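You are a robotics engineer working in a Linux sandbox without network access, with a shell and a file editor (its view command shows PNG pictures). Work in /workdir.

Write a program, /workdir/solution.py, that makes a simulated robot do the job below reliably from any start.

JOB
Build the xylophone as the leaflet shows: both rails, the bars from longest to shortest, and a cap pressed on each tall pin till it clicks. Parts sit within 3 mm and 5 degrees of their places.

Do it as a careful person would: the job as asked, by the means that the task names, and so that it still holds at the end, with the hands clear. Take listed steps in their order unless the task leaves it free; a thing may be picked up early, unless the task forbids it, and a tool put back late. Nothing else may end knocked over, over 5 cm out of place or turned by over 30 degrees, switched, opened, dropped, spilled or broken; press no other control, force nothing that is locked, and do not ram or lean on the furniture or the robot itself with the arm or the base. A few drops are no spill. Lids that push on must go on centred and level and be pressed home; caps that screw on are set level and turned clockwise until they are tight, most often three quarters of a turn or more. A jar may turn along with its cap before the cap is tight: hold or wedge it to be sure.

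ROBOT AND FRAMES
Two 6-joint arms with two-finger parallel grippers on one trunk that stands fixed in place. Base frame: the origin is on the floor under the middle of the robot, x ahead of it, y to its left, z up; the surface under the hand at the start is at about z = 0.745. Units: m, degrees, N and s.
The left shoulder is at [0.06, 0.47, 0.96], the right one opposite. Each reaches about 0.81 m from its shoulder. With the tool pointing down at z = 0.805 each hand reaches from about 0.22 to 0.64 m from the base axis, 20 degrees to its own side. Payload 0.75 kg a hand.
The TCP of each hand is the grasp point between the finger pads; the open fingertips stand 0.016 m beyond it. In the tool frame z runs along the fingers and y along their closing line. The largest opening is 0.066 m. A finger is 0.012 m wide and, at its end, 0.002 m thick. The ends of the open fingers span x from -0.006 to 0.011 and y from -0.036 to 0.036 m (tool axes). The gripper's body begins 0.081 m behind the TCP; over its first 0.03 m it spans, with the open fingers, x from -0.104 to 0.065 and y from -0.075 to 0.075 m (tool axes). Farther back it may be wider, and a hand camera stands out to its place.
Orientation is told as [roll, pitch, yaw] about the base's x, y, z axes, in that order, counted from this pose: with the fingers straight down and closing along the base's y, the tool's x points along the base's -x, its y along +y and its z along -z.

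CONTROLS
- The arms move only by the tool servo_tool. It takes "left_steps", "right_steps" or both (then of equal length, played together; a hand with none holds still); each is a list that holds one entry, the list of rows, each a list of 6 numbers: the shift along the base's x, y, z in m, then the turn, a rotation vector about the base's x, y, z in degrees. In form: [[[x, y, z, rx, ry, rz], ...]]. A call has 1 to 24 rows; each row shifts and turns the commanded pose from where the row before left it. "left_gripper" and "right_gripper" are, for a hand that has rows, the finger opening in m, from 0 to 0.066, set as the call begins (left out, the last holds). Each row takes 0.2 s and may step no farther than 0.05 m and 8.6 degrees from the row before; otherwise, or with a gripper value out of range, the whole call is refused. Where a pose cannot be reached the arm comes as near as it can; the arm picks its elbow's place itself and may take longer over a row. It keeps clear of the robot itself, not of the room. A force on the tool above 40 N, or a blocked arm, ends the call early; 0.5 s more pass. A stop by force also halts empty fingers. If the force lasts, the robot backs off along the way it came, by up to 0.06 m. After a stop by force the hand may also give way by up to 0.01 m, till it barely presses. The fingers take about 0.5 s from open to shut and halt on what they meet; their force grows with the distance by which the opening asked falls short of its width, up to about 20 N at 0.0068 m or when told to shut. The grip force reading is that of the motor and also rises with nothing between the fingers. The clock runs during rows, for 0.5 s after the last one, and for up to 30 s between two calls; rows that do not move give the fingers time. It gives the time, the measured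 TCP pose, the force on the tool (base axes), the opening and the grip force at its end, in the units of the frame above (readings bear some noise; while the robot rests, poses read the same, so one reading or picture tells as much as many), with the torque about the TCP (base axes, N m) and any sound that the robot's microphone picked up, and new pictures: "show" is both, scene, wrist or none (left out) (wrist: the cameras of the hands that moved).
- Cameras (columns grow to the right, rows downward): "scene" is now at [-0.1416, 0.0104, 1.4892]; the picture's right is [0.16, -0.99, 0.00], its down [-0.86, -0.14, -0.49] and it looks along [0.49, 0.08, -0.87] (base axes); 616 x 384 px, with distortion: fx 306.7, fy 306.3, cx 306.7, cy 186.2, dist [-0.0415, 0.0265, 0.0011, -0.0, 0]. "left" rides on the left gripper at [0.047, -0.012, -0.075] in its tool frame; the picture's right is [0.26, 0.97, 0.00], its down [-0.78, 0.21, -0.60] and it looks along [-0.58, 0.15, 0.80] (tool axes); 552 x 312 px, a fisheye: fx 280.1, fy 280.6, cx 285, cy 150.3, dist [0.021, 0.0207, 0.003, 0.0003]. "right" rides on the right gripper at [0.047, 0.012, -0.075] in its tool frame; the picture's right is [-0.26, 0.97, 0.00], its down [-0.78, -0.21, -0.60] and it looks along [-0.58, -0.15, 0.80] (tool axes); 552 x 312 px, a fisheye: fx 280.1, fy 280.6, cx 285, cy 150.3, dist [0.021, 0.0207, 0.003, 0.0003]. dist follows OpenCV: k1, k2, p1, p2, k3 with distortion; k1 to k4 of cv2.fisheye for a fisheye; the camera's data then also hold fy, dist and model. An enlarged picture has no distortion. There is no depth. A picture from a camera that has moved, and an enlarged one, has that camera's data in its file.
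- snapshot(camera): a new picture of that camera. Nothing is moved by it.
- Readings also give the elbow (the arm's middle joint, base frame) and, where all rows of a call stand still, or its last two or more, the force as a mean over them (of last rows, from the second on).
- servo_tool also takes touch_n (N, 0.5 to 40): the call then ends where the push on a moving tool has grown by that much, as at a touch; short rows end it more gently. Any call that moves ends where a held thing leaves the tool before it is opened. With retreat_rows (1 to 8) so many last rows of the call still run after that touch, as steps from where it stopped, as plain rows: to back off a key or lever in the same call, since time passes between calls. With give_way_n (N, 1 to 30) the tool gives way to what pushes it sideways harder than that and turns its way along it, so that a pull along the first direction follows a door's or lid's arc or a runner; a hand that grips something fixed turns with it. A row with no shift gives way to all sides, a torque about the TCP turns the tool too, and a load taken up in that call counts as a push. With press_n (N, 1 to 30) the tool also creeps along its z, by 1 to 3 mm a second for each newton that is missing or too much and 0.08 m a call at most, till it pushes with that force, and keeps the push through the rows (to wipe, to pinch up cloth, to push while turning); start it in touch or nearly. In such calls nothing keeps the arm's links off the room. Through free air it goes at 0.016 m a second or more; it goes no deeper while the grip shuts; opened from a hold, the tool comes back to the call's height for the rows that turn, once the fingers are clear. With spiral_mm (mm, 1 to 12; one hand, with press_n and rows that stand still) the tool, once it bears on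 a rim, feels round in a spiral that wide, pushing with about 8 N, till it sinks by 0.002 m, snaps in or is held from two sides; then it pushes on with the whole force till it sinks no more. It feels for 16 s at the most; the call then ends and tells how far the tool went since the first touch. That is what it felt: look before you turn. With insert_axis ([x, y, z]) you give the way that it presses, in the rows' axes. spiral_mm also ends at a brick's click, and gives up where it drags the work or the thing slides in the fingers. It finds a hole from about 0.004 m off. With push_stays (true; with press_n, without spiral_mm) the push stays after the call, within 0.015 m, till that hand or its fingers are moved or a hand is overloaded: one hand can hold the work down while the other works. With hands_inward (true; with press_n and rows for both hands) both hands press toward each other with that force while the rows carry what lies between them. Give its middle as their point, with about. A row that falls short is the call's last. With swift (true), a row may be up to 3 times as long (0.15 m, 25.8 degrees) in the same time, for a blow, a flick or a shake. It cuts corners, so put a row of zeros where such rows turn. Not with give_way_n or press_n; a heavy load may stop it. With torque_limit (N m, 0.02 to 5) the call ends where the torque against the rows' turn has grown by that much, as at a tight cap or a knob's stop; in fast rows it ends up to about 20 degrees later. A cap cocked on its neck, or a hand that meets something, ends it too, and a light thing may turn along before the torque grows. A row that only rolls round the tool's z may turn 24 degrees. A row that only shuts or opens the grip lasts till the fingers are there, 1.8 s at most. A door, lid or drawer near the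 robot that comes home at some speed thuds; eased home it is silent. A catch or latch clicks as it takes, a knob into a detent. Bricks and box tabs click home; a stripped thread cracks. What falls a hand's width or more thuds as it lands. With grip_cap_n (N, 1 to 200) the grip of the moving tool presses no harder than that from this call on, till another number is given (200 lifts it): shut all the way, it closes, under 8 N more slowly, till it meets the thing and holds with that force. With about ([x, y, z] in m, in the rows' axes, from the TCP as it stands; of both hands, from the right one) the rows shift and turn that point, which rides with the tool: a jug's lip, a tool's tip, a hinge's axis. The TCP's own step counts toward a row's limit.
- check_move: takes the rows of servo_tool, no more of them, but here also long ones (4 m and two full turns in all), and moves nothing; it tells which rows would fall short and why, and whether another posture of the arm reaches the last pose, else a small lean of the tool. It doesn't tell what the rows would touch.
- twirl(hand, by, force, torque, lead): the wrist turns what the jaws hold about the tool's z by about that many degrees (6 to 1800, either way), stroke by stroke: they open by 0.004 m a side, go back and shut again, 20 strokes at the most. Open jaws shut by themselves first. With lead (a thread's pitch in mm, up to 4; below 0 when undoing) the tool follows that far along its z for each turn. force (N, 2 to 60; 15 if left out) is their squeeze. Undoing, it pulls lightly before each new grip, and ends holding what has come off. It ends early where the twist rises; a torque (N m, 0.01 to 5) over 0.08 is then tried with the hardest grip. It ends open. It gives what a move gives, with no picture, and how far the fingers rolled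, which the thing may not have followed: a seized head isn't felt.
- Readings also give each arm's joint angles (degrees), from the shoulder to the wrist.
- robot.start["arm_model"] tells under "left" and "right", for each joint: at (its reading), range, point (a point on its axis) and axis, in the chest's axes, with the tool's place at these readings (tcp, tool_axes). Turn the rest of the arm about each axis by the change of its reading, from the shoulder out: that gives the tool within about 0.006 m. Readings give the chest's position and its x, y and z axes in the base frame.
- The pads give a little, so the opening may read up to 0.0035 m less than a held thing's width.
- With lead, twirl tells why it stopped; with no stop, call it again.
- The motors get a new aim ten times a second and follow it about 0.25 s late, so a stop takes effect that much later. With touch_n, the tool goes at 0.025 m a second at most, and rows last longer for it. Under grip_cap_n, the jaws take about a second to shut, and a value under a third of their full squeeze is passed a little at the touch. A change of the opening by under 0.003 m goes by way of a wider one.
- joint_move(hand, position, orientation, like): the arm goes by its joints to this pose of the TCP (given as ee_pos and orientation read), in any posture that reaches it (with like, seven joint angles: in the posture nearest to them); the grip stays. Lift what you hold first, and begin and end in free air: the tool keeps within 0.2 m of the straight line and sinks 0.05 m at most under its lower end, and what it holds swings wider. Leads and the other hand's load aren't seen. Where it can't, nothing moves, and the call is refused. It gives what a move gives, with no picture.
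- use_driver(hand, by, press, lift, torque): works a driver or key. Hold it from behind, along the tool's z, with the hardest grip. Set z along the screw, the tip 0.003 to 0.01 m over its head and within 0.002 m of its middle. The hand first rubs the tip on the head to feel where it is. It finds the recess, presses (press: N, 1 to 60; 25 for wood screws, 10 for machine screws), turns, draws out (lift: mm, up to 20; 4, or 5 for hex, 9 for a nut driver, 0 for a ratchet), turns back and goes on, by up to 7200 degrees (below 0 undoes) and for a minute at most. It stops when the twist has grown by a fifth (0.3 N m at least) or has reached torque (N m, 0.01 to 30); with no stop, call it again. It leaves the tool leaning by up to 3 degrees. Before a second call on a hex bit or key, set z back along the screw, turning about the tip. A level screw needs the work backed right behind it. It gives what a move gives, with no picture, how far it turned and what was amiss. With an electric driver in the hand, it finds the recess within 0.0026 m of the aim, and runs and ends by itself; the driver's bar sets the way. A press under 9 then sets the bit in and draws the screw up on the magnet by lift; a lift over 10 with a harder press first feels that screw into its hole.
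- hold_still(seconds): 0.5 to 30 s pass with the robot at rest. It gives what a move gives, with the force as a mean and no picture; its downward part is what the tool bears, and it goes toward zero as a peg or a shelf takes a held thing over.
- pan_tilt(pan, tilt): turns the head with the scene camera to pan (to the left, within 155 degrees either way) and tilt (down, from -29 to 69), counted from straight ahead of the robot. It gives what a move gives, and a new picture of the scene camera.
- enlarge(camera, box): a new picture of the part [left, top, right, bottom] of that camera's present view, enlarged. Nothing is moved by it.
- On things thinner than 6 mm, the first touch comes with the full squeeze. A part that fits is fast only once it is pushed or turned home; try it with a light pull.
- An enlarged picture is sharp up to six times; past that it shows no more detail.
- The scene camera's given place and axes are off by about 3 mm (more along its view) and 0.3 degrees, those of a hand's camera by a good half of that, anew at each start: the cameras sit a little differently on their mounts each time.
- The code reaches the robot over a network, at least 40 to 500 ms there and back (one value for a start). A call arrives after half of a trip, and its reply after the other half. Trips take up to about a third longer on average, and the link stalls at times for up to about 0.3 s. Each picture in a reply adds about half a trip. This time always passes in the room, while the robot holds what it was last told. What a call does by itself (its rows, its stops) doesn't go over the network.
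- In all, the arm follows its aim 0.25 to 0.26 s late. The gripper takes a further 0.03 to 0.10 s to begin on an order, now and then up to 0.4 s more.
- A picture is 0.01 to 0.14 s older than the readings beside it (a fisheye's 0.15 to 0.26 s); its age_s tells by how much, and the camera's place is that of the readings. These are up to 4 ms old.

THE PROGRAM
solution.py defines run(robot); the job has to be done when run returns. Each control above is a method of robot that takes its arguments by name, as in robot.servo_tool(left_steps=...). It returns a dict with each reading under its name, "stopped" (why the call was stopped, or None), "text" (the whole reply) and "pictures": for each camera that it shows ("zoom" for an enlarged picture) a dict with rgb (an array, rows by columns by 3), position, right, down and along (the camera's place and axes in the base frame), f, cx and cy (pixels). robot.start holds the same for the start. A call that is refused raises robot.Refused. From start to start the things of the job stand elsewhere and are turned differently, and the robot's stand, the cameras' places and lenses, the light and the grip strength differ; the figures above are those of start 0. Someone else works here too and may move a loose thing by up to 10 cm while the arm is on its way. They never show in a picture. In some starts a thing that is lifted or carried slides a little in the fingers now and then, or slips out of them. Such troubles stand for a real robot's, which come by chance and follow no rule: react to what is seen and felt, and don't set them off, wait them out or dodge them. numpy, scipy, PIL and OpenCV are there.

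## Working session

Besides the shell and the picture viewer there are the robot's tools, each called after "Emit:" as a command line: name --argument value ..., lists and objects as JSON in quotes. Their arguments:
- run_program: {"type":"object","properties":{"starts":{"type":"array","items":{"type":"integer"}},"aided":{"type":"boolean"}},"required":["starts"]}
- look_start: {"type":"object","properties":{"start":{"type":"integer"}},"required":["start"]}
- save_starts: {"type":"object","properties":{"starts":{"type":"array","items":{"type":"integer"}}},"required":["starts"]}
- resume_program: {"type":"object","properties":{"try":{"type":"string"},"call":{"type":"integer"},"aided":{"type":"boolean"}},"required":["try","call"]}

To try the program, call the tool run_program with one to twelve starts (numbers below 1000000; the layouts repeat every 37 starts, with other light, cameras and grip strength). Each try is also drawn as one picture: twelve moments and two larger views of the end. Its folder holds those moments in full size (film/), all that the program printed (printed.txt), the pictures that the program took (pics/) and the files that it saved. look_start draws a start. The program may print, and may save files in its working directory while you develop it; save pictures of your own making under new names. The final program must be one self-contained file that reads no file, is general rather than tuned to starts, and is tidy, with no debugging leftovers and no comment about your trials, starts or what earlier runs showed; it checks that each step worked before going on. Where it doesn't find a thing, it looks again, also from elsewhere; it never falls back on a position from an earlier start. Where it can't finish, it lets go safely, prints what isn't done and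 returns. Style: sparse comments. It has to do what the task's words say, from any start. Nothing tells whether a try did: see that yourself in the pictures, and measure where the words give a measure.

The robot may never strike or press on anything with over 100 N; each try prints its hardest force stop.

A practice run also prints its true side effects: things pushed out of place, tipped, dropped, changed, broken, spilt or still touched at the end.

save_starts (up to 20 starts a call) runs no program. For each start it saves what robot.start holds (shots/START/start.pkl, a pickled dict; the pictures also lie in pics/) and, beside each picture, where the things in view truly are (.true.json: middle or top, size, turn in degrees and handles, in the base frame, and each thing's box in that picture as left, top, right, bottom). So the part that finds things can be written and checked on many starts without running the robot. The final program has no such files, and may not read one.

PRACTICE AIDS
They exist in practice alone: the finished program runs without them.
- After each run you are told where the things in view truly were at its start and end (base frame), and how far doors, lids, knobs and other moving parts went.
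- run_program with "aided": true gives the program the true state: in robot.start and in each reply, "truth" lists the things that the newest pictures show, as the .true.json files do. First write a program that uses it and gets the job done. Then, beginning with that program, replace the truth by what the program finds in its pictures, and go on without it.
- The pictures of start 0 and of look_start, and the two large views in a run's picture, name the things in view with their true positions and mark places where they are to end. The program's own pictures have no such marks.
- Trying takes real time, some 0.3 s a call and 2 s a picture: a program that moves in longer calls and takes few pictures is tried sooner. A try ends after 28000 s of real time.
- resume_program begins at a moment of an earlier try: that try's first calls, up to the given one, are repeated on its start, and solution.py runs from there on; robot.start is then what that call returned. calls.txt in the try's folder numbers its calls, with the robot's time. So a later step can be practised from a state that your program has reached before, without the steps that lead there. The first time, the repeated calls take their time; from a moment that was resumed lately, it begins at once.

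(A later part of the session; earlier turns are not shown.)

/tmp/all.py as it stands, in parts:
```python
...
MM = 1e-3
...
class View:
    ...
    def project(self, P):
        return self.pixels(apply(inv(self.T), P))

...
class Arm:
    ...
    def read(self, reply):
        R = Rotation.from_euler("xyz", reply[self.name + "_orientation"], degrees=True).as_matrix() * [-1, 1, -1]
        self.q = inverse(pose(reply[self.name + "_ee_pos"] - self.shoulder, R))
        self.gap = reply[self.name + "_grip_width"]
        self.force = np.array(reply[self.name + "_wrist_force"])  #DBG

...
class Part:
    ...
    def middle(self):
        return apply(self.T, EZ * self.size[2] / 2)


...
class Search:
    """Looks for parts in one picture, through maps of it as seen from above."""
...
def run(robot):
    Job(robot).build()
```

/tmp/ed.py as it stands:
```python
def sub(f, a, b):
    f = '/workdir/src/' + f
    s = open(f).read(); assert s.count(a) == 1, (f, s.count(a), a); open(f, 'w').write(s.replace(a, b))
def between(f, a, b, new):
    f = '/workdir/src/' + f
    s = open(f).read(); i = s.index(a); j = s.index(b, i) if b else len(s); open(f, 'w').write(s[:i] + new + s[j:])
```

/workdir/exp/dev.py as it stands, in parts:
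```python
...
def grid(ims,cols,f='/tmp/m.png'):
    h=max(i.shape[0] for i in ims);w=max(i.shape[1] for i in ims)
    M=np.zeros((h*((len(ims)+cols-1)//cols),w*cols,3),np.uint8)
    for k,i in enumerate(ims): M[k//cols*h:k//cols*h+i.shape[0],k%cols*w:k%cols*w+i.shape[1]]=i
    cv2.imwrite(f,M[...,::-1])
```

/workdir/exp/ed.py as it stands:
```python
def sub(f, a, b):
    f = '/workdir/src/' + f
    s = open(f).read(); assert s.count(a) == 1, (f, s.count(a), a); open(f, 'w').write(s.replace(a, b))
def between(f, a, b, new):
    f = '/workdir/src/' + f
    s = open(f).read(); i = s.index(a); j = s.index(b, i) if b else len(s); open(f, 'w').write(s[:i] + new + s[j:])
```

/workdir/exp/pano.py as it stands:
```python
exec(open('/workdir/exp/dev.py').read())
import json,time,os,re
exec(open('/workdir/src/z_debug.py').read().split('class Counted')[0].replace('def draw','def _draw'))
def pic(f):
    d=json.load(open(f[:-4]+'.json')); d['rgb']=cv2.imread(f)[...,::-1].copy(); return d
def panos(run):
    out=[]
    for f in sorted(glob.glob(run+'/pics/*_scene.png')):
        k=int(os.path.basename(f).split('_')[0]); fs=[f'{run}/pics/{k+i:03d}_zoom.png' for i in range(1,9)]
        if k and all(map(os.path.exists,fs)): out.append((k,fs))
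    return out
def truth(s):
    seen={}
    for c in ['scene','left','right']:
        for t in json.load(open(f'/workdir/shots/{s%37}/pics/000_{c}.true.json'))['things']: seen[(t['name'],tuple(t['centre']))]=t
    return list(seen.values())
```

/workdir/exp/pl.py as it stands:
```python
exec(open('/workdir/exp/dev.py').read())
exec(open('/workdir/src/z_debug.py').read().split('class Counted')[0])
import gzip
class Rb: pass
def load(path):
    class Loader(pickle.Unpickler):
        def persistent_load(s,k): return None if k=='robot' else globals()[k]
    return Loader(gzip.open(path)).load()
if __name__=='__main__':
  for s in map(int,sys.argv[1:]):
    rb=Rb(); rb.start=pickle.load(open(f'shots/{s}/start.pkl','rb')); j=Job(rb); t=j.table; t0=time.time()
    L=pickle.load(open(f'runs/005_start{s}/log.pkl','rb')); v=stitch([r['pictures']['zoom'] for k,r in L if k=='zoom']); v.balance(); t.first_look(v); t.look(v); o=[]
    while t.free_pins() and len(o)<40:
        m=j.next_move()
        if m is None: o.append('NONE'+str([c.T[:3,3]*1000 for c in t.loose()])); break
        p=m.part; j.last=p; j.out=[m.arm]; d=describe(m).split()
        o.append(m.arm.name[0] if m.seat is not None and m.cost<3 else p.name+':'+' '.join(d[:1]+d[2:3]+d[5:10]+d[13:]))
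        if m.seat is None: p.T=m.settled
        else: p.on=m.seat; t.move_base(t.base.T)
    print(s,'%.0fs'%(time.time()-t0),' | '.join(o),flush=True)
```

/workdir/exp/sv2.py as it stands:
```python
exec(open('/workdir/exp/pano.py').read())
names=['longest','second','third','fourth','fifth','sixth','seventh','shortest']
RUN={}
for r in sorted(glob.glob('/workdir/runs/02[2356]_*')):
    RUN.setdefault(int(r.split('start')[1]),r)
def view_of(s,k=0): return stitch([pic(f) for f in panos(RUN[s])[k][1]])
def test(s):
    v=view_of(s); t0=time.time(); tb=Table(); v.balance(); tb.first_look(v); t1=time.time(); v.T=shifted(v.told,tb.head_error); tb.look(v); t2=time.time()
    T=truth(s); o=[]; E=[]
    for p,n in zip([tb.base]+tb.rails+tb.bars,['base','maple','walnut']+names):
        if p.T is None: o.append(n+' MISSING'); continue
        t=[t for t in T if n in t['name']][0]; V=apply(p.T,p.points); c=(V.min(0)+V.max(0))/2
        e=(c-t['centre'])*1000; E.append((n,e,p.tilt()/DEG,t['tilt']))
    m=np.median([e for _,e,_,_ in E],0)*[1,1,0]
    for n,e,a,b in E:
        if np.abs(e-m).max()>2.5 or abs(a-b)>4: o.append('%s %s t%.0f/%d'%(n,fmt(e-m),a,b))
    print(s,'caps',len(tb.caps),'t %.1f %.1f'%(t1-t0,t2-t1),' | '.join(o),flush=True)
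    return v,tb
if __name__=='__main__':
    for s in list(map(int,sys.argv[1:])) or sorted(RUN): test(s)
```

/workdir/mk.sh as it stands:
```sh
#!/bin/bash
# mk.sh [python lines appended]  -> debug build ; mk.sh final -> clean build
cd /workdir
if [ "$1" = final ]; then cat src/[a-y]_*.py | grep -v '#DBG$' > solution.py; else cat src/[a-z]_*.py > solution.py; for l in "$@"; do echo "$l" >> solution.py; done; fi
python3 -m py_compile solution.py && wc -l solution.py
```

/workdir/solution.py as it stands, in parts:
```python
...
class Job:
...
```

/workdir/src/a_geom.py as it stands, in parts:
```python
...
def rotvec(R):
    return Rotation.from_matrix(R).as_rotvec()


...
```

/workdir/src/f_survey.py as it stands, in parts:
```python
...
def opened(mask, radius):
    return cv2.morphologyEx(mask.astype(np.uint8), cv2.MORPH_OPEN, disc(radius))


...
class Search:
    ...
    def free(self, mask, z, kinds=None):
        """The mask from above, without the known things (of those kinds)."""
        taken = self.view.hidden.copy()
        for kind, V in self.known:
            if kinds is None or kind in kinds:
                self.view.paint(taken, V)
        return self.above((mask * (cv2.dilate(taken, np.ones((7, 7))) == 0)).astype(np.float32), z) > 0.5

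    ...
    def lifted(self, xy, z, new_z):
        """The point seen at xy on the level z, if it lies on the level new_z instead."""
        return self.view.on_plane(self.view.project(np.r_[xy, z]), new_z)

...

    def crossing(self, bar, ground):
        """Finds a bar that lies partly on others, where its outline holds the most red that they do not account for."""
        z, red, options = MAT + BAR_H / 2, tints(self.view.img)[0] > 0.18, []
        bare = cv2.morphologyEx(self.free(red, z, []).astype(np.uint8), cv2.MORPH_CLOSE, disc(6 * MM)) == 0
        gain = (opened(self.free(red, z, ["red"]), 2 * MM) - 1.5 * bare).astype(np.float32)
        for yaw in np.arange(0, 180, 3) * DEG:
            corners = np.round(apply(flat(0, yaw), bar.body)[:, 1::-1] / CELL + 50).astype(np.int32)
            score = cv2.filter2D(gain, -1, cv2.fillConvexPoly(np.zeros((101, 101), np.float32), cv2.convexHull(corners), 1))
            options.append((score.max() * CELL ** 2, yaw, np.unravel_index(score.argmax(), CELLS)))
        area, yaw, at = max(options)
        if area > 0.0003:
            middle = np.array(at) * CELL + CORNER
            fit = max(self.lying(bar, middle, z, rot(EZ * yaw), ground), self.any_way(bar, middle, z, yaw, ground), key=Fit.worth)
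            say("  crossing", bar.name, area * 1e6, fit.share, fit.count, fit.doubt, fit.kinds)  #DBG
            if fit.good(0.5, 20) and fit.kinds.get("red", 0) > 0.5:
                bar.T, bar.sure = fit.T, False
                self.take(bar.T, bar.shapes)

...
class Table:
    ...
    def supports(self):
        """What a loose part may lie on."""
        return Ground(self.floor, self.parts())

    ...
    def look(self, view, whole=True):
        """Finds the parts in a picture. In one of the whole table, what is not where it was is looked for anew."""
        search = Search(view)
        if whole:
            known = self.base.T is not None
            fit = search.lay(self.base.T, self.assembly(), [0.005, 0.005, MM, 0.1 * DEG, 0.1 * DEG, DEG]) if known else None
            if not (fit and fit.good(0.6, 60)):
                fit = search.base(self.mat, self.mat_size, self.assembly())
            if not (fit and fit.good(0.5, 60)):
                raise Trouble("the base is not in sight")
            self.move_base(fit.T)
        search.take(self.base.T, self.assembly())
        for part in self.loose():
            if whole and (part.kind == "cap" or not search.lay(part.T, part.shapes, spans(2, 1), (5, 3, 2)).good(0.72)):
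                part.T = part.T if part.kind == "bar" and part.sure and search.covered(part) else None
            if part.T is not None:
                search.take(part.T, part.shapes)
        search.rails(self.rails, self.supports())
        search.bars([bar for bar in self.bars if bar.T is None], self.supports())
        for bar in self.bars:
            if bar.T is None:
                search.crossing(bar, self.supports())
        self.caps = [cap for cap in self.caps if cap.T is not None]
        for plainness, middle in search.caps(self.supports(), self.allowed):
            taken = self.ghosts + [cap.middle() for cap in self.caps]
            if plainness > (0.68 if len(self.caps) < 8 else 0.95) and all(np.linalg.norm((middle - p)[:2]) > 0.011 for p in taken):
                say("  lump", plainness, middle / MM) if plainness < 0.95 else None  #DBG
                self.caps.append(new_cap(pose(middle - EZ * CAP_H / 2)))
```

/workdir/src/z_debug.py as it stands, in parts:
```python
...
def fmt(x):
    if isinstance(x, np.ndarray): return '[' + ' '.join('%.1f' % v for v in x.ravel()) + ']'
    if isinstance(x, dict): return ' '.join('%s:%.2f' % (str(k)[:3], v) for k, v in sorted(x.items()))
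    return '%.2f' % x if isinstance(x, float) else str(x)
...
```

View /tmp/m.png

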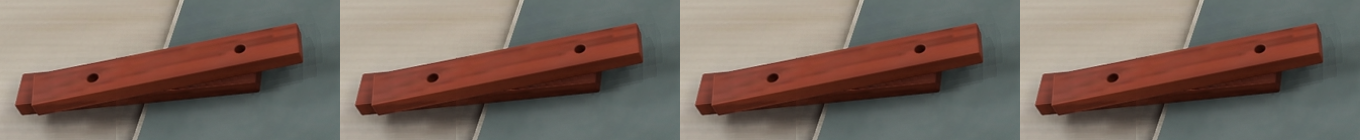

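```bash
cd /workdir; cat > /tmp/e.py <<'E'
exec(open('/workdir/exp/ed.py').read())
F='f_survey.py'; H='h_job.py'
sub(F,'def crossing(self, bar, ground):','def crossing(self, bar, ground, allowed):')
sub(F,'gain = (opened(self.free(red, z, ["red"]), 2 * MM) - 1.5 * bare)','gain = (opened(self.free(red, z, ["red"]) & allowed, 2 * MM) - 1.5 * bare)')
sub(F,'search.crossing(bar, self.supports())','search.crossing(bar, self.supports(), self.allowed)')
E
python3 /tmp/e.py; export OMP_NUM_THREADS=1; python3 exp/dr.py 0 4 & (timeout 560 python3 exp/sv2.py 0 1 2 3 4 5 6 7 8 9 10 11 12 13 14 15 16 17 18 19 2>&1 | cut -c1-200); wait
```

```text
  crossing bar 2 978.0 0.97 59 0.04 hol:1.00 red:0.95
2 215 bar 2 missing [] 8 ('[422.0 358.7 779.2]', '2.99', False) 17.1
    1.00 69 hol:1.00 red:1.00 [3.0 -5.9 -4.5 0.9 -2.9 2.5] tilt 1 z 769 True 2.6
  crossing bar 5 2192.0 1.00 86 0.00 hol:1.00 red:1.00
  lump 0.88 [298.8 128.7 752.0]
17 437 bar 5 missing [] 8 ('[495.0 -279.4 773.9]', '0.12', False) 20.4
    1.00 62 hol:1.00 red:1.00 [0.0 0.1 -0.0 -0.3 0.0 -0.2] tilt 0 z 768 True 0.0
0 caps 8 t 1.6 26.5 
1 caps 8 t 1.1 25.3 
2 caps 8 t 1.2 44.7 fifth [3.4 -0.6 0.0] t0/0 | seventh [4.9 -0.5 -0.5] t6/7 | shortest [2.5 -0.8 0.4] t12/12
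3 caps 8 t 1.6 40.4 fifth [2.7 -2.1 -0.0] t0/0
4 caps 8 t 1.3 32.9 
5 caps 8 t 1.5 42.9 
6 caps 8 t 1.4 64.4 base [4.7 0.3 0.6] t0/0 | shortest [2.2 -1.3 -2.8] t38/36
Traceback (most recent call last):
  File "/workdir/exp/sv2.py", line 20, in <module>
    for s in list(map(int,sys.argv[1:])) or sorted(RUN): test(s)
                                                         ~~~~^^^
  File "/workdir/exp/sv2.py", line 8, in test
    v=view_of(s); t0=time.time(); tb=Table(); v.balance(); tb.first_look(v); t1=time.time(); v.T=shifted(v.told,tb.head_error); tb.look(v); t2=time.time()
  File "/workdir/exp/sv2.py", line 6, in view_of
    def view_of(s,k=0): return stitch([pic(f) for f in panos(RUN[s])[k][1]])
                                                             ~~~^^^
KeyError: 7
```

```bash
cd /workdir; ls runs | tr '\n' ' '; df -h /workdir | tail -1; sed -i "s#runs/02\[2356\]_\*#runs/0[23]*#; s#    RUN.setdefault(int(r.split('start')\[1\]),r)#    if panos(r): RUN.setdefault(int(r.split('start')[1]),r)#; s#'/workdir/runs/0\[23\]\*'))#'/workdir/runs/0[23]*'))[1:]#" exp/sv2.py; cat > /tmp/t.py <<'E'
__name__='x'
exec(open('/workdir/exp/sv2.py').read())
import cProfile,pstats
cProfile.run('test(4)','/tmp/p'); pstats.Stats('/tmp/p').sort_stats('cumtime').print_stats(22)
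E
OMP_NUM_THREADS=1 python3 /tmp/t.py | cut -c1-130 | grep -v '^$'
```

```text
002_start1 003_start0 004_start1 004_start2 005_start0 005_start1 005_start10 005_start11 005_start17 005_start6 005_start7 005_start9 006_start0 007_start0 008_start0 009_start0 009_start4 010_start0 011_start0 011_start37 011_start74 012_start0 012_start5 013_start0 014_start0 015_start0 016_start0 017_start0 017_start5 018_start0 019_start0 020_start0 021_start0 022_start1 022_start15 022_start16 022_start17 022_start39 022_start44 022_start47 023_start0 023_start2 023_start5 023_start9 024_start0 024_start2 024_start9 025_start0 025_start2 026_start11 026_start12 026_start13 026_start14 026_start18 026_start19 026_start3 026_start4 026_start6 026_start8 027_start12 027_start14 027_start18 027_start19 027_start5 027_start9 028_start0 028_start1 028_start12 028_start17 028_start3 028_start5 028_start6 028_start9 029_start0 030_start10 030_start11 030_start13 030_start17 030_start2 030_start4 030_start7 030_start8 031_start10 031_start11 031_start13 031_start17 031_start2 031_start4 031_start7 031_start8 /dev/vda        252G  4.3G   77G   6% /
4 caps 8 t 1.5 46.4 
Tue Dec 22 01:58:29 2026    /tmp/p
         4583300 function calls (4577970 primitive calls) in 49.140 seconds
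   Ordered by: cumulative time
   List reduced from 455 to 22 due to restriction <22>
   ncalls  tottime  percall  cumtime  percall filename:lineno(function)
      567    2.777    0.005   37.729    0.067 /tmp/all.py:366(fit_pose)
      310    0.020    0.000   24.127    0.078 /tmp/all.py:898(lay)
        1    0.254    0.254   16.278   16.278 /tmp/all.py:1051(caps)
     2051    3.749    0.002   14.406    0.007 /tmp/all.py:286(outline)
      257    0.046    0.000   13.884    0.054 /tmp/all.py:390(locate)
     8196    0.206    0.000    7.144    0.001 /tmp/all.py:66(offset)
     2051    1.897    0.001    5.863    0.003 /tmp/all.py:329(find_edges)
     8196    2.119    0.000    5.825    0.001 /tmp/all.py:28(rotvec)
   152156    2.665    0.000    2.665    0.000 {method 'reduce' of 'numpy.ufunc' objects}
        2    0.009    0.004    2.027    1.013 /tmp/all.py:927(base)
       10    0.267    0.027    1.847    0.185 /tmp/all.py:878(above)
    25183    1.729    0.000    1.770    0.000 /tmp/all.py:52(apply)
    26735    1.533    0.000    1.533    0.000 /tmp/all.py:212(pixels)
     2465    1.496    0.001    1.496    0.001 {method 'copy' of 'numpy.ndarray' objects}
```

```bash
cd /workdir; ps aux --sort=-%cpu | head -4 | cut -c1-150; cat > /tmp/e.py <<'E'
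exec(open('/workdir/exp/ed.py').read())
sub('a_geom.py','return Rotation.from_matrix(R).as_rotvec()','return cv2.Rodrigues(np.ascontiguousarray(R, float))[0].ravel()')
E
python3 /tmp/e.py; python3 - <<'E'
import cv2,numpy as np
from scipy.spatial.transform import Rotation as Ro
w=0
for a in (1e-7,1e-6,5e-6,2e-5,1e-4,1e-2,1,3,3.14,3.14159):
    v=np.array([.3,-.5,.8]);v*=a/np.linalg.norm(v); print(a,np.abs(cv2.Rodrigues(Ro.from_rotvec(v).as_matrix())[0].ravel()-v).max())
E
export OMP_NUM_THREADS=1; (timeout 560 python3 exp/sv2.py 7 8 9 10 11 12 13 2>&1 | cut -c1-200) & (timeout 560 python3 exp/sv2.py 14 15 16 17 18 19 2>&1 | cut -c1-200); wait
```

```text
USER       PID %CPU %MEM    VSZ   RSS TTY      STAT START   TIME COMMAND
agent     8216 50.0  0.1   7112  4232 ?        R    01:58   0:00 ps aux --sort=-%cpu
root         1  0.5  0.3  68372 14136 ?        S<Ll Dec21   2:57 /process_api --firecracker-init --addr 0.0.0.0:2024 --max-ws-buffer-size 32768 --bloc
1e-07 8.081220356417686e-08
1e-06 8.081220356417686e-07
5e-06 4.040610178208844e-06
2e-05 8.303046496334864e-12
0.0001 2.1189515799543285e-13
0.01 1.67765107361717e-14
1 2.220446049250313e-16
3 1.1102230246251565e-15
3.14 1.3211653993039363e-13
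3.14159 1.005251437646848e-11
14 caps 8 t 1.7 40.5 
15 caps 8 t 1.8 25.0 
16 caps 8 t 1.4 44.3 
17 caps 8 t 1.5 32.2 
18 caps 8 t 1.4 21.9 base [-6.4 0.9 0.6] t0/0
19 caps 8 t 1.3 24.3 
7 caps 8 t 1.8 46.6 base [-5.2 0.0 0.6] t0/0 | seventh [2.7 -0.1 0.0] t0/0 | shortest [0.4 1.2 3.6] t34/35
8 caps 8 t 1.4 33.8 second [2.8 1.3 -1.2] t16/15 | shortest [2.1 -0.8 -3.3] t30/27
9 caps 8 t 1.4 38.5 seventh [3.4 -0.7 -0.6] t9/10
10 caps 8 t 1.2 26.0 
11 caps 8 t 1.1 28.4 base [9.0 0.9 0.6] t0/0
12 caps 9 t 1.4 19.6 
13 caps 8 t 0.8 18.7 longest [-2.8 0.8 -0.1] t0/0 | third [1.7 2.8 -4.1] t1/0 | fourth [-2.5 -0.2 -0.1] t0/0 | fifth [2.7 1.6 0.0] t0/0 | shortest [3.3 -0.5 -0.0] t0/0
```

```bash
cd /workdir; cat > /tmp/t.py <<'E'
__name__='x'
exec(open('/workdir/exp/sv2.py').read())
C=Search.caps
def caps(s,*a):
    o=C(s,*a); print([(round(p,2),fmt(m*1000)) for p,m in o[:14]]); return o
Search.caps=caps
v,tb=test(12)
ims=[]
for c in tb.caps:
    u=v.project(c.middle()).astype(int); ims.append(cv2.resize(v.rgb[u[1]-30:u[1]+30,u[0]-30:u[0]+30],(120,120)))
grid(ims,9)
E
OMP_NUM_THREADS=1 python3 /tmp/t.py
```

```text
[(np.float64(1.32), '[328.5 344.0 763.0]'), (np.float64(1.32), '[548.8 411.5 763.0]'), (np.float64(1.3), '[459.8 -209.6 763.0]'), (np.float64(1.27), '[312.1 46.2 763.0]'), (np.float64(1.25), '[396.7 -431.0 752.0]'), (np.float64(1.23), '[314.1 -394.2 763.0]'), (np.float64(1.2), '[295.0 174.6 763.0]'), (np.float64(1.18), '[291.7 -238.8 763.0]'), (np.float64(1.12), '[559.6 418.2 752.0]'), (np.float64(1.03), '[321.1 -400.5 752.0]'), (np.float64(0.53), '[448.2 -600.2 752.0]'), (np.float64(0.48), '[502.5 -340.4 763.0]'), (np.float64(0.48), '[230.8 -304.0 752.0]'), (np.float64(0.47), '[463.1 -600.8 752.0]')]
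12 caps 9 t 0.8 12.9 
```

View /tmp/m.png

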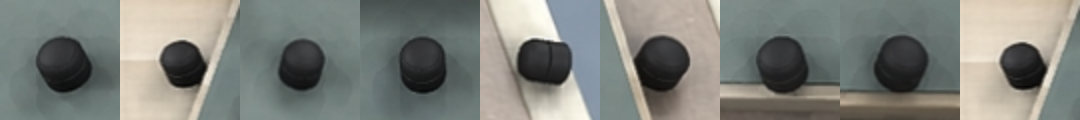

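```bash
cd /workdir; cat > /tmp/e.py <<'E'
exec(open('/workdir/exp/ed.py').read())
sub('f_survey.py','''            taken = self.ghosts + [cap.middle() for cap in self.caps]
            if plainness > (0.68 if len(self.caps) < 8 else 0.95) and all(np.linalg.norm((middle - p)[:2]) > 0.011 for p in taken):''',
'''            taken = [search.lifted(p[:2], p[2], middle[2]) for p in self.ghosts + [cap.middle() for cap in self.caps]]
            if plainness > (0.68 if len(self.caps) < 8 else 0.95) and all(np.linalg.norm(middle - p) > 0.009 for p in taken):''')
E
python3 /tmp/e.py; ./mk.sh; python3 -m pyflakes solution.py 2>&1 | head; cat > /tmp/smoke.py <<'E'
import pickle,os,sys
os.makedirs('/tmp/sm',exist_ok=True); os.chdir('/tmp/sm')
exec(open('/workdir/solution.py').read())
class R:
    start=pickle.load(open('/workdir/shots/0/start.pkl','rb')); Refused=ValueError
j=Job(R()); print('ok')
E
python3 /tmp/smoke.py; OMP_NUM_THREADS=1 timeout 500 python3 exp/pl.py 17 2>&1 | cut -c1-140 | tail -32
```

```text
2181 solution.py
python3.13: No module named pyflakes
ok
17 47s a cap:left 0.679,0.123,0.745 0.33,-0.02,-150 u-2 z9 l36 c5 | r | l | l | l | bar 3:left 0.305,0.389,0.755 0.38,-0.02,90 u-22 z6 l90 c
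```

Emit:
run_program --starts '[15,16,37,39,41,44,45,47,50,54]'

```text
start 15: the program ran to its end; ended at 1018 s after 632 calls; force stops 0; side effects: none; picture: runs/032_start15/film.png
truly, at the start (base frame, m): xylophone base middle [0.535, -0.07, 0.772], turned -90.0 degrees; walnut pin rail middle [0.365, -0.07, 0.776], turned -90.0 degrees; maple pin rail middle [0.418, -0.07, 0.771], turned -90.0 degrees; longest padauk bar middle [0.595, 0.23, 0.762], turned -90.0 degrees; second padauk bar middle [0.489, 0.298, 0.762], turned 90.0 degrees; third padauk bar middle [0.538, 0.223, 0.762], turned -90.0 degrees; fourth padauk bar middle [0.424, 0.219, 0.762], turned -90.0 degrees; fifth padauk bar middle [0.538, -0.355, 0.762], turned -90.0 degrees; sixth padauk bar middle [0.424, -0.352, 0.762], turned -90.0 degrees; seventh padauk bar middle [0.626, -0.359, 0.762], turned 147.0 degrees; shortest padauk bar middle [0.473, -0.388, 0.762], turned -82.0 degrees; pin cap middle [0.292, 0.148, 0.752], turned 90.0 degrees; pin cap middle [0.334, -0.115, 0.763], turned 126.0 degrees; pin cap middle [0.333, 0.209, 0.763], turned -1.0 degrees; pin cap middle [0.287, 0.323, 0.752], turned 136.0 degrees; pin cap middle [0.314, -0.198, 0.763], turned 107.0 degrees
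truly, at the end (base frame, m): xylophone base middle [0.535, -0.07, 0.772], turned -90.0 degrees; walnut pin rail middle [0.493, -0.071, 0.794], turned -87.0 degrees; maple pin rail middle [0.577, -0.071, 0.789], turned -93.0 degrees; longest padauk bar middle [0.535, 0.076, 0.8], turned 0.0 degrees; second padauk bar middle [0.535, 0.035, 0.8], turned 0.0 degrees; third padauk bar middle [0.535, -0.008, 0.8], turned 1.0 degrees; fourth padauk bar middle [0.535, -0.05, 0.8], turned 0.0 degrees; fifth padauk bar middle [0.535, -0.091, 0.8], turned -180.0 degrees; sixth padauk bar middle [0.535, -0.134, 0.8], turned -179.0 degrees; seventh padauk bar middle [0.535, -0.176, 0.8], turned -180.0 degrees; shortest padauk bar middle [0.535, -0.218, 0.8], turned -179.0 degrees; pin cap middle [0.49, -0.008, 0.813], turned -102.0 degrees; pin cap middle [0.492, -0.05, 0.813], turned -162.0 degrees; pin cap middle [0.488, 0.034, 0.813], turned -51.0 degrees; pin cap middle [0.486, 0.076, 0.813], turned -94.0 degrees; pin cap middle [0.494, -0.092, 0.813], turned 17.0 degrees
The xylophone is built.

start 16: the program ran to its end; ended at 968 s after 637 calls; force stops 0; side effects: none; picture: runs/032_start16/film.png
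truly, at the start (base frame, m): xylophone base middle [0.535, 0.003, 0.772], turned -90.0 degrees; walnut pin rail middle [0.365, 0.004, 0.776], turned -90.0 degrees; maple pin rail middle [0.418, 0.003, 0.771], turned -90.0 degrees; longest padauk bar middle [0.346, 0.383, 0.762], turned 87.0 degrees; second padauk bar middle [0.483, 0.299, 0.762], turned -90.0 degrees; third padauk bar middle [0.599, 0.411, 0.76], turned -165.0 degrees; fourth padauk bar middle [0.426, 0.292, 0.762], turned -90.0 degrees; fifth padauk bar middle [0.537, -0.282, 0.762], turned -90.0 degrees; sixth padauk bar middle [0.291, -0.274, 0.759], turned -86.0 degrees; seventh padauk bar middle [0.637, -0.31, 0.762], turned -55.0 degrees; shortest padauk bar middle [0.48, -0.271, 0.762], turned -90.0 degrees; pin cap middle [0.639, 0.205, 0.763], turned -149.0 degrees; pin cap middle [0.609, 0.279, 0.763], turned 36.0 degrees; pin cap middle [0.265, 0.36, 0.752], turned -93.0 degrees; pin cap middle [0.414, 0.4, 0.763], turned -25.0 degrees; pin cap middle [0.317, 0.004, 0.763], turned 162.0 degrees
truly, at the end (base frame, m): xylophone base middle [0.534, 0.001, 0.772], turned -91.0 degrees; walnut pin rail middle [0.492, 0.001, 0.794], turned -88.0 degrees; maple pin rail middle [0.576, 0.0, 0.789], turned -94.0 degrees; longest padauk bar middle [0.535, 0.148, 0.8], turned 0.0 degrees; second padauk bar middle [0.535, 0.105, 0.8], turned -1.0 degrees; third padauk bar middle [0.534, 0.063, 0.8], turned -1.0 degrees; fourth padauk bar middle [0.534, 0.022, 0.8], turned -2.0 degrees; fifth padauk bar middle [0.533, -0.02, 0.8], turned 180.0 degrees; sixth padauk bar middle [0.533, -0.063, 0.8], turned 179.0 degrees; seventh padauk bar middle [0.532, -0.104, 0.8], turned 0.0 degrees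; shortest padauk bar middle [0.532, -0.146, 0.8], turned 179.0 degrees; pin cap middle [0.491, 0.022, 0.813], turned -150.0 degrees; pin cap middle [0.493, -0.02, 0.813], turned -45.0 degrees; pin cap middle [0.49, 0.065, 0.813], turned -118.0 degrees; pin cap middle [0.488, 0.107, 0.813], turned -56.0 degrees; pin cap middle [0.487, 0.149, 0.813], turned -68.0 degrees
The xylophone is built.

start 37: the program ran to its end; ended at 941 s after 586 calls; force stops 0; side effects: none; picture: runs/032_start37/film.png
truly, at the start (base frame, m): xylophone base middle [0.535, -0.02, 0.772], turned -90.0 degrees; walnut pin rail middle [0.365, -0.02, 0.776], turned -90.0 degrees; maple pin rail middle [0.418, -0.02, 0.771], turned -90.0 degrees; longest padauk bar middle [0.62, 0.287, 0.762], turned 65.0 degrees; second padauk bar middle [0.481, 0.276, 0.762], turned -90.0 degrees; third padauk bar middle [0.538, 0.273, 0.762], turned -90.0 degrees; fourth padauk bar middle [0.424, 0.269, 0.762], turned -90.0 degrees; fifth padauk bar middle [0.573, -0.36, 0.762], turned 79.0 degrees; sixth padauk bar middle [0.393, -0.408, 0.762], turned -12.0 degrees; seventh padauk bar middle [0.667, -0.332, 0.758], turned 122.0 degrees; shortest padauk bar middle [0.481, -0.294, 0.762], turned -90.0 degrees; pin cap middle [0.36, 0.184, 0.763], turned -157.0 degrees; pin cap middle [0.306, 0.03, 0.763], turned 110.0 degrees; pin cap middle [0.319, 0.14, 0.763], turned 66.0 degrees; pin cap middle [0.421, 0.389, 0.752], turned -180.0 degrees; pin cap middle [0.326, -0.05, 0.763], turned -55.0 degrees
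truly, at the end (base frame, m): xylophone base middle [0.534, -0.02, 0.772], turned -90.0 degrees; walnut pin rail middle [0.493, -0.02, 0.794], turned -87.0 degrees; maple pin rail middle [0.576, -0.021, 0.789], turned -93.0 degrees; longest padauk bar middle [0.535, 0.127, 0.8], turned 0.0 degrees; second padauk bar middle [0.534, 0.085, 0.8], turned 0.0 degrees; third padauk bar middle [0.534, 0.043, 0.8], turned -1.0 degrees; fourth padauk bar middle [0.534, 0.001, 0.8], turned -1.0 degrees; fifth padauk bar middle [0.534, -0.041, 0.8], turned 0.0 degrees; sixth padauk bar middle [0.534, -0.083, 0.8], turned -180.0 degrees; seventh padauk bar middle [0.534, -0.125, 0.8], turned 178.0 degrees; shortest padauk bar middle [0.533, -0.167, 0.8], turned 180.0 degrees; pin cap middle [0.488, 0.085, 0.813], turned 171.0 degrees; pin cap middle [0.492, 0.001, 0.813], turned 51.0 degrees; pin cap middle [0.49, 0.043, 0.813], turned 7.0 degrees; pin cap middle [0.486, 0.127, 0.813], turned 121.0 degrees; pin cap middle [0.493, -0.041, 0.813], turned -6.0 degrees
The xylophone is built.

start 39: the program ran to its end; ended at 1037 s after 675 calls; force stops 0; side effects: none; picture: runs/032_start39/film.png
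truly, at the start (base frame, m): xylophone base middle [0.542, -0.016, 0.772], turned -91.0 degrees; walnut pin rail middle [0.372, -0.014, 0.776], turned -91.0 degrees; maple pin rail middle [0.424, -0.045, 0.771], turned 84.0 degrees; longest padauk bar middle [0.605, 0.283, 0.762], turned -91.0 degrees; second padauk bar middle [0.491, 0.281, 0.762], turned -91.0 degrees; third padauk bar middle [0.548, 0.276, 0.762], turned -91.0 degrees; fourth padauk bar middle [0.422, 0.388, 0.762], turned 97.0 degrees; fifth padauk bar middle [0.579, -0.399, 0.762], turned -178.0 degrees; sixth padauk bar middle [0.426, -0.311, 0.762], turned -85.0 degrees; seventh padauk bar middle [0.676, -0.306, 0.758], turned -151.0 degrees; shortest padauk bar middle [0.382, -0.433, 0.758], turned -161.0 degrees; pin cap middle [0.311, 0.14, 0.763], turned 76.0 degrees; pin cap middle [0.359, 0.213, 0.763], turned 140.0 degrees; pin cap middle [0.286, 0.284, 0.752], turned -163.0 degrees; pin cap middle [0.341, 0.343, 0.763], turned -95.0 degrees; pin cap middle [0.296, -0.352, 0.752], turned 90.0 degrees
truly, at the end (base frame, m): xylophone base middle [0.542, -0.016, 0.772], turned -91.0 degrees; walnut pin rail middle [0.5, -0.015, 0.794], turned -88.0 degrees; maple pin rail middle [0.583, -0.017, 0.789], turned 87.0 degrees; longest padauk bar middle [0.543, 0.131, 0.8], turned -1.0 degrees; second padauk bar middle [0.543, 0.089, 0.8], turned -1.0 degrees; third padauk bar middle [0.542, 0.047, 0.8], turned -1.0 degrees; fourth padauk bar middle [0.542, 0.005, 0.8], turned 0.0 degrees; fifth padauk bar middle [0.541, -0.036, 0.8], turned 179.0 degrees; sixth padauk bar middle [0.541, -0.078, 0.8], turned 179.0 degrees; seventh padauk bar middle [0.541, -0.121, 0.8], turned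 179.0 degrees; shortest padauk bar middle [0.54, -0.164, 0.8], turned -1.0 degrees; pin cap middle [0.499, 0.006, 0.813], turned -5.0 degrees; pin cap middle [0.497, 0.048, 0.813], turned 80.0 degrees; pin cap middle [0.496, 0.09, 0.813], turned 162.0 degrees; pin cap middle [0.494, 0.132, 0.813], turned -125.0 degrees; pin cap middle [0.501, -0.036, 0.813], turned 6.0 degrees
Looking again: bar 3 is not where it was
Looking again: a cap does not click home
The xylophone is built.

start 41: the program ran to its end; ended at 1103 s after 612 calls; force stops 0; side effects: none; picture: runs/032_start41/film.png
truly, at the start (base frame, m): xylophone base middle [0.535, -0.02, 0.772], turned -90.0 degrees; walnut pin rail middle [0.365, -0.02, 0.776], turned -90.0 degrees; maple pin rail middle [0.418, -0.02, 0.771], turned -90.0 degrees; longest padauk bar middle [0.62, 0.303, 0.762], turned 103.0 degrees; second padauk bar middle [0.481, 0.276, 0.762], turned -90.0 degrees; third padauk bar middle [0.538, 0.273, 0.762], turned -90.0 degrees; fourth padauk bar middle [0.424, 0.269, 0.762], turned -90.0 degrees; fifth padauk bar middle [0.69, -0.306, 0.757], turned -41.0 degrees; sixth padauk bar middle [0.491, -0.306, 0.762], turned -27.0 degrees; seventh padauk bar middle [0.595, -0.298, 0.762], turned -90.0 degrees; shortest padauk bar middle [0.348, -0.369, 0.762], turned -130.0 degrees; pin cap middle [0.311, -0.046, 0.763], turned -18.0 degrees; pin cap middle [0.515, 0.388, 0.752], turned -69.0 degrees; pin cap middle [0.323, 0.328, 0.763], turned -92.0 degrees; pin cap middle [0.445, 0.402, 0.752], turned 80.0 degrees; pin cap middle [0.292, 0.041, 0.752], turned -92.0 degrees
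truly, at the end (base frame, m): xylophone base middle [0.534, -0.021, 0.772], turned -90.0 degrees; walnut pin rail middle [0.492, -0.021, 0.794], turned -87.0 degrees; maple pin rail middle [0.575, -0.021, 0.789], turned -93.0 degrees; longest padauk bar middle [0.534, 0.126, 0.8], turned 180.0 degrees; second padauk bar middle [0.534, 0.084, 0.8], turned 0.0 degrees; third padauk bar middle [0.534, 0.042, 0.8], turned 0.0 degrees; fourth padauk bar middle [0.534, -0.001, 0.8], turned 0.0 degrees; fifth padauk bar middle [0.534, -0.042, 0.8], turned 1.0 degrees; sixth padauk bar middle [0.534, -0.085, 0.8], turned 0.0 degrees; seventh padauk bar middle [0.534, -0.126, 0.8], turned -180.0 degrees; shortest padauk bar middle [0.534, -0.168, 0.8], turned 0.0 degrees; pin cap middle [0.493, -0.042, 0.813], turned 72.0 degrees; pin cap middle [0.485, 0.126, 0.813], turned -111.0 degrees; pin cap middle [0.487, 0.084, 0.813], turned -43.0 degrees; pin cap middle [0.489, 0.042, 0.813], turned -27.0 degrees; pin cap middle [0.491, 0.0, 0.813], turned 174.0 degrees
Looking again: a cap does not click home
The xylophone is built.

start 44: the program ran to its end; ended at 1083 s after 667 calls; force stops 2, the hardest at 48 N; side effects: none; picture: runs/032_start44/film.png
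truly, at the start (base frame, m): xylophone base middle [0.531, 0.005, 0.772], turned -89.0 degrees; walnut pin rail middle [0.361, 0.001, 0.776], turned -89.0 degrees; maple pin rail middle [0.414, 0.002, 0.771], turned -89.0 degrees; longest padauk bar middle [0.56, 0.252, 0.762], turned 4.0 degrees; second padauk bar middle [0.489, 0.381, 0.762], turned -75.0 degrees; third padauk bar middle [0.355, 0.404, 0.762], turned -100.0 degrees; fourth padauk bar middle [0.413, 0.291, 0.762], turned -89.0 degrees; fifth padauk bar middle [0.535, -0.336, 0.762], turned -91.0 degrees; sixth padauk bar middle [0.426, -0.28, 0.762], turned -89.0 degrees; seventh padauk bar middle [0.597, -0.272, 0.762], turned -89.0 degrees; shortest padauk bar middle [0.294, -0.314, 0.757], turned -89.0 degrees; pin cap middle [0.625, 0.074, 0.763], turned -36.0 degrees; pin cap middle [0.314, -0.036, 0.763], turned 32.0 degrees; pin cap middle [0.29, 0.449, 0.752], turned -42.0 degrees; pin cap middle [0.278, 0.34, 0.752], turned -21.0 degrees; pin cap middle [0.388, -0.383, 0.763], turned 111.0 degrees
truly, at the end (base frame, m): xylophone base middle [0.53, 0.005, 0.772], turned -89.0 degrees; walnut pin rail middle [0.488, 0.005, 0.794], turned -86.0 degrees; maple pin rail middle [0.571, 0.007, 0.789], turned -91.0 degrees; longest padauk bar middle [0.526, 0.153, 0.8], turned 1.0 degrees; second padauk bar middle [0.527, 0.11, 0.8], turned -179.0 degrees; third padauk bar middle [0.528, 0.068, 0.8], turned -179.0 degrees; fourth padauk bar middle [0.529, 0.026, 0.8], turned 1.0 degrees; fifth padauk bar middle [0.53, -0.016, 0.8], turned -179.0 degrees; sixth padauk bar middle [0.531, -0.057, 0.8], turned -179.0 degrees; seventh padauk bar middle [0.531, -0.099, 0.8], turned -179.0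 degrees; shortest padauk bar middle [0.532, -0.142, 0.8], turned -179.0 degrees; pin cap middle [0.48, 0.11, 0.813], turned -25.0 degrees; pin cap middle [0.483, 0.068, 0.813], turned 165.0 degrees; pin cap middle [0.486, 0.026, 0.813], turned 121.0 degrees; pin cap middle [0.477, 0.152, 0.813], turned -19.0 degrees; pin cap middle [0.492, -0.058, 0.813], turned -44.0 degrees
Looking again: bar 7 is not where it was
The xylophone is built.

start 45: the program ran to its end; ended at 1065 s after 617 calls; force stops 0; side effects: none; picture: runs/032_start45/film.png
truly, at the start (base frame, m): xylophone base middle [0.535, 0.03, 0.772], turned -90.0 degrees; walnut pin rail middle [0.349, 0.038, 0.776], turned 90.0 degrees; maple pin rail middle [0.418, 0.03, 0.771], turned -90.0 degrees; longest padauk bar middle [0.595, 0.33, 0.762], turned -90.0 degrees; second padauk bar middle [0.428, 0.448, 0.757], turned 8.0 degrees; third padauk bar middle [0.538, 0.323, 0.762], turned -90.0 degrees; fourth padauk bar middle [0.424, 0.319, 0.762], turned -90.0 degrees; fifth padauk bar middle [0.545, -0.353, 0.762], turned 3.0 degrees; sixth padauk bar middle [0.367, -0.213, 0.762], turned 76.0 degrees; seventh padauk bar middle [0.546, -0.224, 0.762], turned -162.0 degrees; shortest padauk bar middle [0.296, -0.247, 0.761], turned -98.0 degrees; pin cap middle [0.479, 0.246, 0.763], turned 97.0 degrees; pin cap middle [0.317, 0.018, 0.763], turned -72.0 degrees; pin cap middle [0.285, 0.23, 0.752], turned -118.0 degrees; pin cap middle [0.315, 0.29, 0.763], turned -106.0 degrees; pin cap middle [0.655, -0.237, 0.752], turned 165.0 degrees
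truly, at the end (base frame, m): xylophone base middle [0.535, 0.03, 0.772], turned -90.0 degrees; walnut pin rail middle [0.493, 0.03, 0.794], turned 93.0 degrees; maple pin rail middle [0.576, 0.03, 0.789], turned -93.0 degrees; longest padauk bar middle [0.535, 0.177, 0.8], turned 0.0 degrees; second padauk bar middle [0.535, 0.135, 0.8], turned -180.0 degrees; third padauk bar middle [0.535, 0.094, 0.8], turned -1.0 degrees; fourth padauk bar middle [0.535, 0.051, 0.8], turned 0.0 degrees; fifth padauk bar middle [0.535, 0.01, 0.8], turned 0.0 degrees; sixth padauk bar middle [0.535, -0.033, 0.8], turned -180.0 degrees; seventh padauk bar middle [0.535, -0.074, 0.8], turned 180.0 degrees; shortest padauk bar middle [0.535, -0.117, 0.8], turned 0.0 degrees; pin cap middle [0.488, 0.135, 0.813], turned 127.0 degrees; pin cap middle [0.494, 0.009, 0.813], turned 58.0 degrees; pin cap middle [0.49, 0.093, 0.813], turned 96.0 degrees; pin cap middle [0.486, 0.177, 0.813], turned -117.0 degrees; pin cap middle [0.496, -0.033, 0.813], turned -105.0 degrees
Looking again: bar 3 is not where it was
Looking again: a cap does not click home
The xylophone is built.

start 47: the program ran to its end; ended at 1266 s after 723 calls; force stops 0; side effects: none; picture: runs/032_start47/film.png
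truly, at the start (base frame, m): xylophone base middle [0.523, 0.063, 0.772], turned -90.0 degrees; walnut pin rail middle [0.289, 0.191, 0.776], turned 90.0 degrees; maple pin rail middle [0.406, 0.062, 0.771], turned -90.0 degrees; longest padauk bar middle [0.582, 0.363, 0.762], turned -90.0 degrees; second padauk bar middle [0.468, 0.359, 0.762], turned -90.0 degrees; third padauk bar middle [0.528, 0.406, 0.762], turned -83.0 degrees; fourth padauk bar middle [0.387, 0.378, 0.762], turned 119.0 degrees; fifth padauk bar middle [0.526, -0.223, 0.762], turned -90.0 degrees; sixth padauk bar middle [0.292, -0.112, 0.762], turned -79.0 degrees; seventh padauk bar middle [0.588, -0.246, 0.762], turned 109.0 degrees; shortest padauk bar middle [0.469, -0.212, 0.762], turned -90.0 degrees; pin cap middle [0.362, 0.113, 0.763], turned 60.0 degrees; pin cap middle [0.396, 0.503, 0.752], turned -75.0 degrees; pin cap middle [0.663, 0.437, 0.752], turned 23.0 degrees; pin cap middle [0.325, 0.209, 0.763], turned 115.0 degrees; pin cap middle [0.307, -0.345, 0.752], turned 1.0 degrees
truly, at the end (base frame, m): xylophone base middle [0.522, 0.063, 0.772], turned -90.0 degrees; walnut pin rail middle [0.48, 0.062, 0.794], turned -87.0 degrees; maple pin rail middle [0.564, 0.063, 0.789], turned -93.0 degrees; longest padauk bar middle [0.521, 0.209, 0.8], turned 0.0 degrees; second padauk bar middle [0.521, 0.168, 0.8], turned 1.0 degrees; third padauk bar middle [0.522, 0.125, 0.8], turned 1.0 degrees; fourth padauk bar middle [0.522, 0.084, 0.8], turned -179.0 degrees; fifth padauk bar middle [0.522, 0.041, 0.8], turned -179.0 degrees; sixth padauk bar middle [0.522, -0.001, 0.8], turned -180.0 degrees; seventh padauk bar middle [0.522, -0.042, 0.8], turned 1.0 degrees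; shortest padauk bar middle [0.523, -0.085, 0.8], turned -179.0 degrees; pin cap middle [0.479, 0.083, 0.813], turned 60.0 degrees; pin cap middle [0.473, 0.209, 0.813], turned -125.0 degrees; pin cap middle [0.475, 0.167, 0.813], turned 6.0 degrees; pin cap middle [0.477, 0.125, 0.813], turned 65.0 degrees; pin cap middle [0.307, -0.345, 0.752], turned 1.0 degrees
Looking again: a cap is not where it was
Looking again: the next part is not found or not in reach
Looking again: a cap is not where it was
Looking again: a cap is not where it was
Looking again: a cap is not where it was
Looking again: the next part is not found or not in reach
Looking again: a cap is not where it was
Looking again: a cap is not where it was
Looking again: a cap is not where it was
Not fitted: 1 of the caps

start 50: the program ran to its end; ended at 903 s after 578 calls; force stops 0; side effects: none; picture: runs/032_start50/film.png
truly, at the start (base frame, m): xylophone base middle [0.485, 0.08, 0.772], turned -90.0 degrees; walnut pin rail middle [0.315, 0.08, 0.776], turned -90.0 degrees; maple pin rail middle [0.368, 0.08, 0.771], turned -90.0 degrees; longest padauk bar middle [0.545, 0.38, 0.762], turned -90.0 degrees; second padauk bar middle [0.431, 0.376, 0.762], turned -90.0 degrees; third padauk bar middle [0.587, 0.303, 0.762], turned 89.0 degrees; fourth padauk bar middle [0.297, 0.437, 0.762], turned -89.0 degrees; fifth padauk bar middle [0.665, -0.249, 0.751], turned -112.0 degrees; sixth padauk bar middle [0.374, -0.202, 0.762], turned -90.0 degrees; seventh padauk bar middle [0.48, -0.202, 0.762], turned 24.0 degrees; shortest padauk bar middle [0.462, -0.306, 0.762], turned -175.0 degrees; pin cap middle [0.282, 0.139, 0.763], turned -127.0 degrees; pin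 cap middle [0.39, 0.489, 0.752], turned 83.0 degrees; pin cap middle [0.323, 0.312, 0.763], turned -41.0 degrees; pin cap middle [0.611, 0.423, 0.752], turned -100.0 degrees; pin cap middle [0.296, -0.298, 0.763], turned -78.0 degrees
truly, at the end (base frame, m): xylophone base middle [0.485, 0.08, 0.772], turned -90.0 degrees; walnut pin rail middle [0.443, 0.08, 0.794], turned -87.0 degrees; maple pin rail middle [0.526, 0.08, 0.789], turned -93.0 degrees; longest padauk bar middle [0.485, 0.227, 0.8], turned 0.0 degrees; second padauk bar middle [0.485, 0.185, 0.8], turned 0.0 degrees; third padauk bar middle [0.485, 0.143, 0.8], turned 179.0 degrees; fourth padauk bar middle [0.484, 0.101, 0.8], turned 180.0 degrees; fifth padauk bar middle [0.485, 0.06, 0.8], turned 180.0 degrees; sixth padauk bar middle [0.485, 0.018, 0.8], turned 180.0 degrees; seventh padauk bar middle [0.484, -0.025, 0.8], turned 0.0 degrees; shortest padauk bar middle [0.485, -0.067, 0.8], turned -1.0 degrees; pin cap middle [0.444, 0.059, 0.813], turned 152.0 degrees; pin cap middle [0.438, 0.185, 0.813], turned 172.0 degrees; pin cap middle [0.442, 0.101, 0.813], turned -92.0 degrees; pin cap middle [0.44, 0.143, 0.813], turned -129.0 degrees; pin cap middle [0.448, -0.025, 0.813], turned -158.0 degrees
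The xylophone is built.

start 54: the program ran to its end; ended at 1065 s after 617 calls; force stops 0; side effects: none; picture: runs/032_start54/film.png
truly, at the start (base frame, m): xylophone base middle [0.535, -0.02, 0.772], turned -90.0 degrees; walnut pin rail middle [0.365, -0.02, 0.776], turned -90.0 degrees; maple pin rail middle [0.418, -0.02, 0.771], turned -90.0 degrees; longest padauk bar middle [0.602, 0.323, 0.762], turned 92.0 degrees; second padauk bar middle [0.481, 0.276, 0.762], turned -90.0 degrees; third padauk bar middle [0.294, 0.388, 0.758], turned -99.0 degrees; fourth padauk bar middle [0.424, 0.269, 0.762], turned -90.0 degrees; fifth padauk bar middle [0.538, -0.305, 0.762], turned -90.0 degrees; sixth padauk bar middle [0.424, -0.302, 0.762], turned -90.0 degrees; seventh padauk bar middle [0.382, -0.434, 0.759], turned -165.0 degrees; shortest padauk bar middle [0.481, -0.294, 0.762], turned -90.0 degrees; pin cap middle [0.67, 0.12, 0.752], turned 37.0 degrees; pin cap middle [0.291, 0.126, 0.752], turned 51.0 degrees; pin cap middle [0.331, 0.242, 0.763], turned 165.0 degrees; pin cap middle [0.48, 0.406, 0.752], turned -161.0 degrees; pin cap middle [0.517, -0.412, 0.763], turned 46.0 degrees
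truly, at the end (base frame, m): xylophone base middle [0.534, -0.02, 0.772], turned -90.0 degrees; walnut pin rail middle [0.493, -0.02, 0.794], turned -87.0 degrees; maple pin rail middle [0.576, -0.02, 0.789], turned -93.0 degrees; longest padauk bar middle [0.534, 0.127, 0.8], turned 180.0 degrees; second padauk bar middle [0.534, 0.085, 0.8], turned -1.0 degrees; third padauk bar middle [0.534, 0.043, 0.8], turned 1.0 degrees; fourth padauk bar middle [0.534, 0.002, 0.8], turned 0.0 degrees; fifth padauk bar middle [0.534, -0.04, 0.8], turned -180.0 degrees; sixth padauk bar middle [0.534, -0.083, 0.8], turned -179.0 degrees; seventh padauk bar middle [0.534, -0.125, 0.8], turned 1.0 degrees; shortest padauk bar middle [0.534, -0.167, 0.8], turned -180.0 degrees; pin cap middle [0.492, 0.001, 0.813], turned -80.0 degrees; pin cap middle [0.485, 0.127, 0.813], turned 54.0 degrees; pin cap middle [0.49, 0.043, 0.813], turned 116.0 degrees; pin cap middle [0.488, 0.085, 0.813], turned 168.0 degrees; pin cap middle [0.5, -0.167, 0.813], turned -5.0 degrees
The xylophone is built.
```

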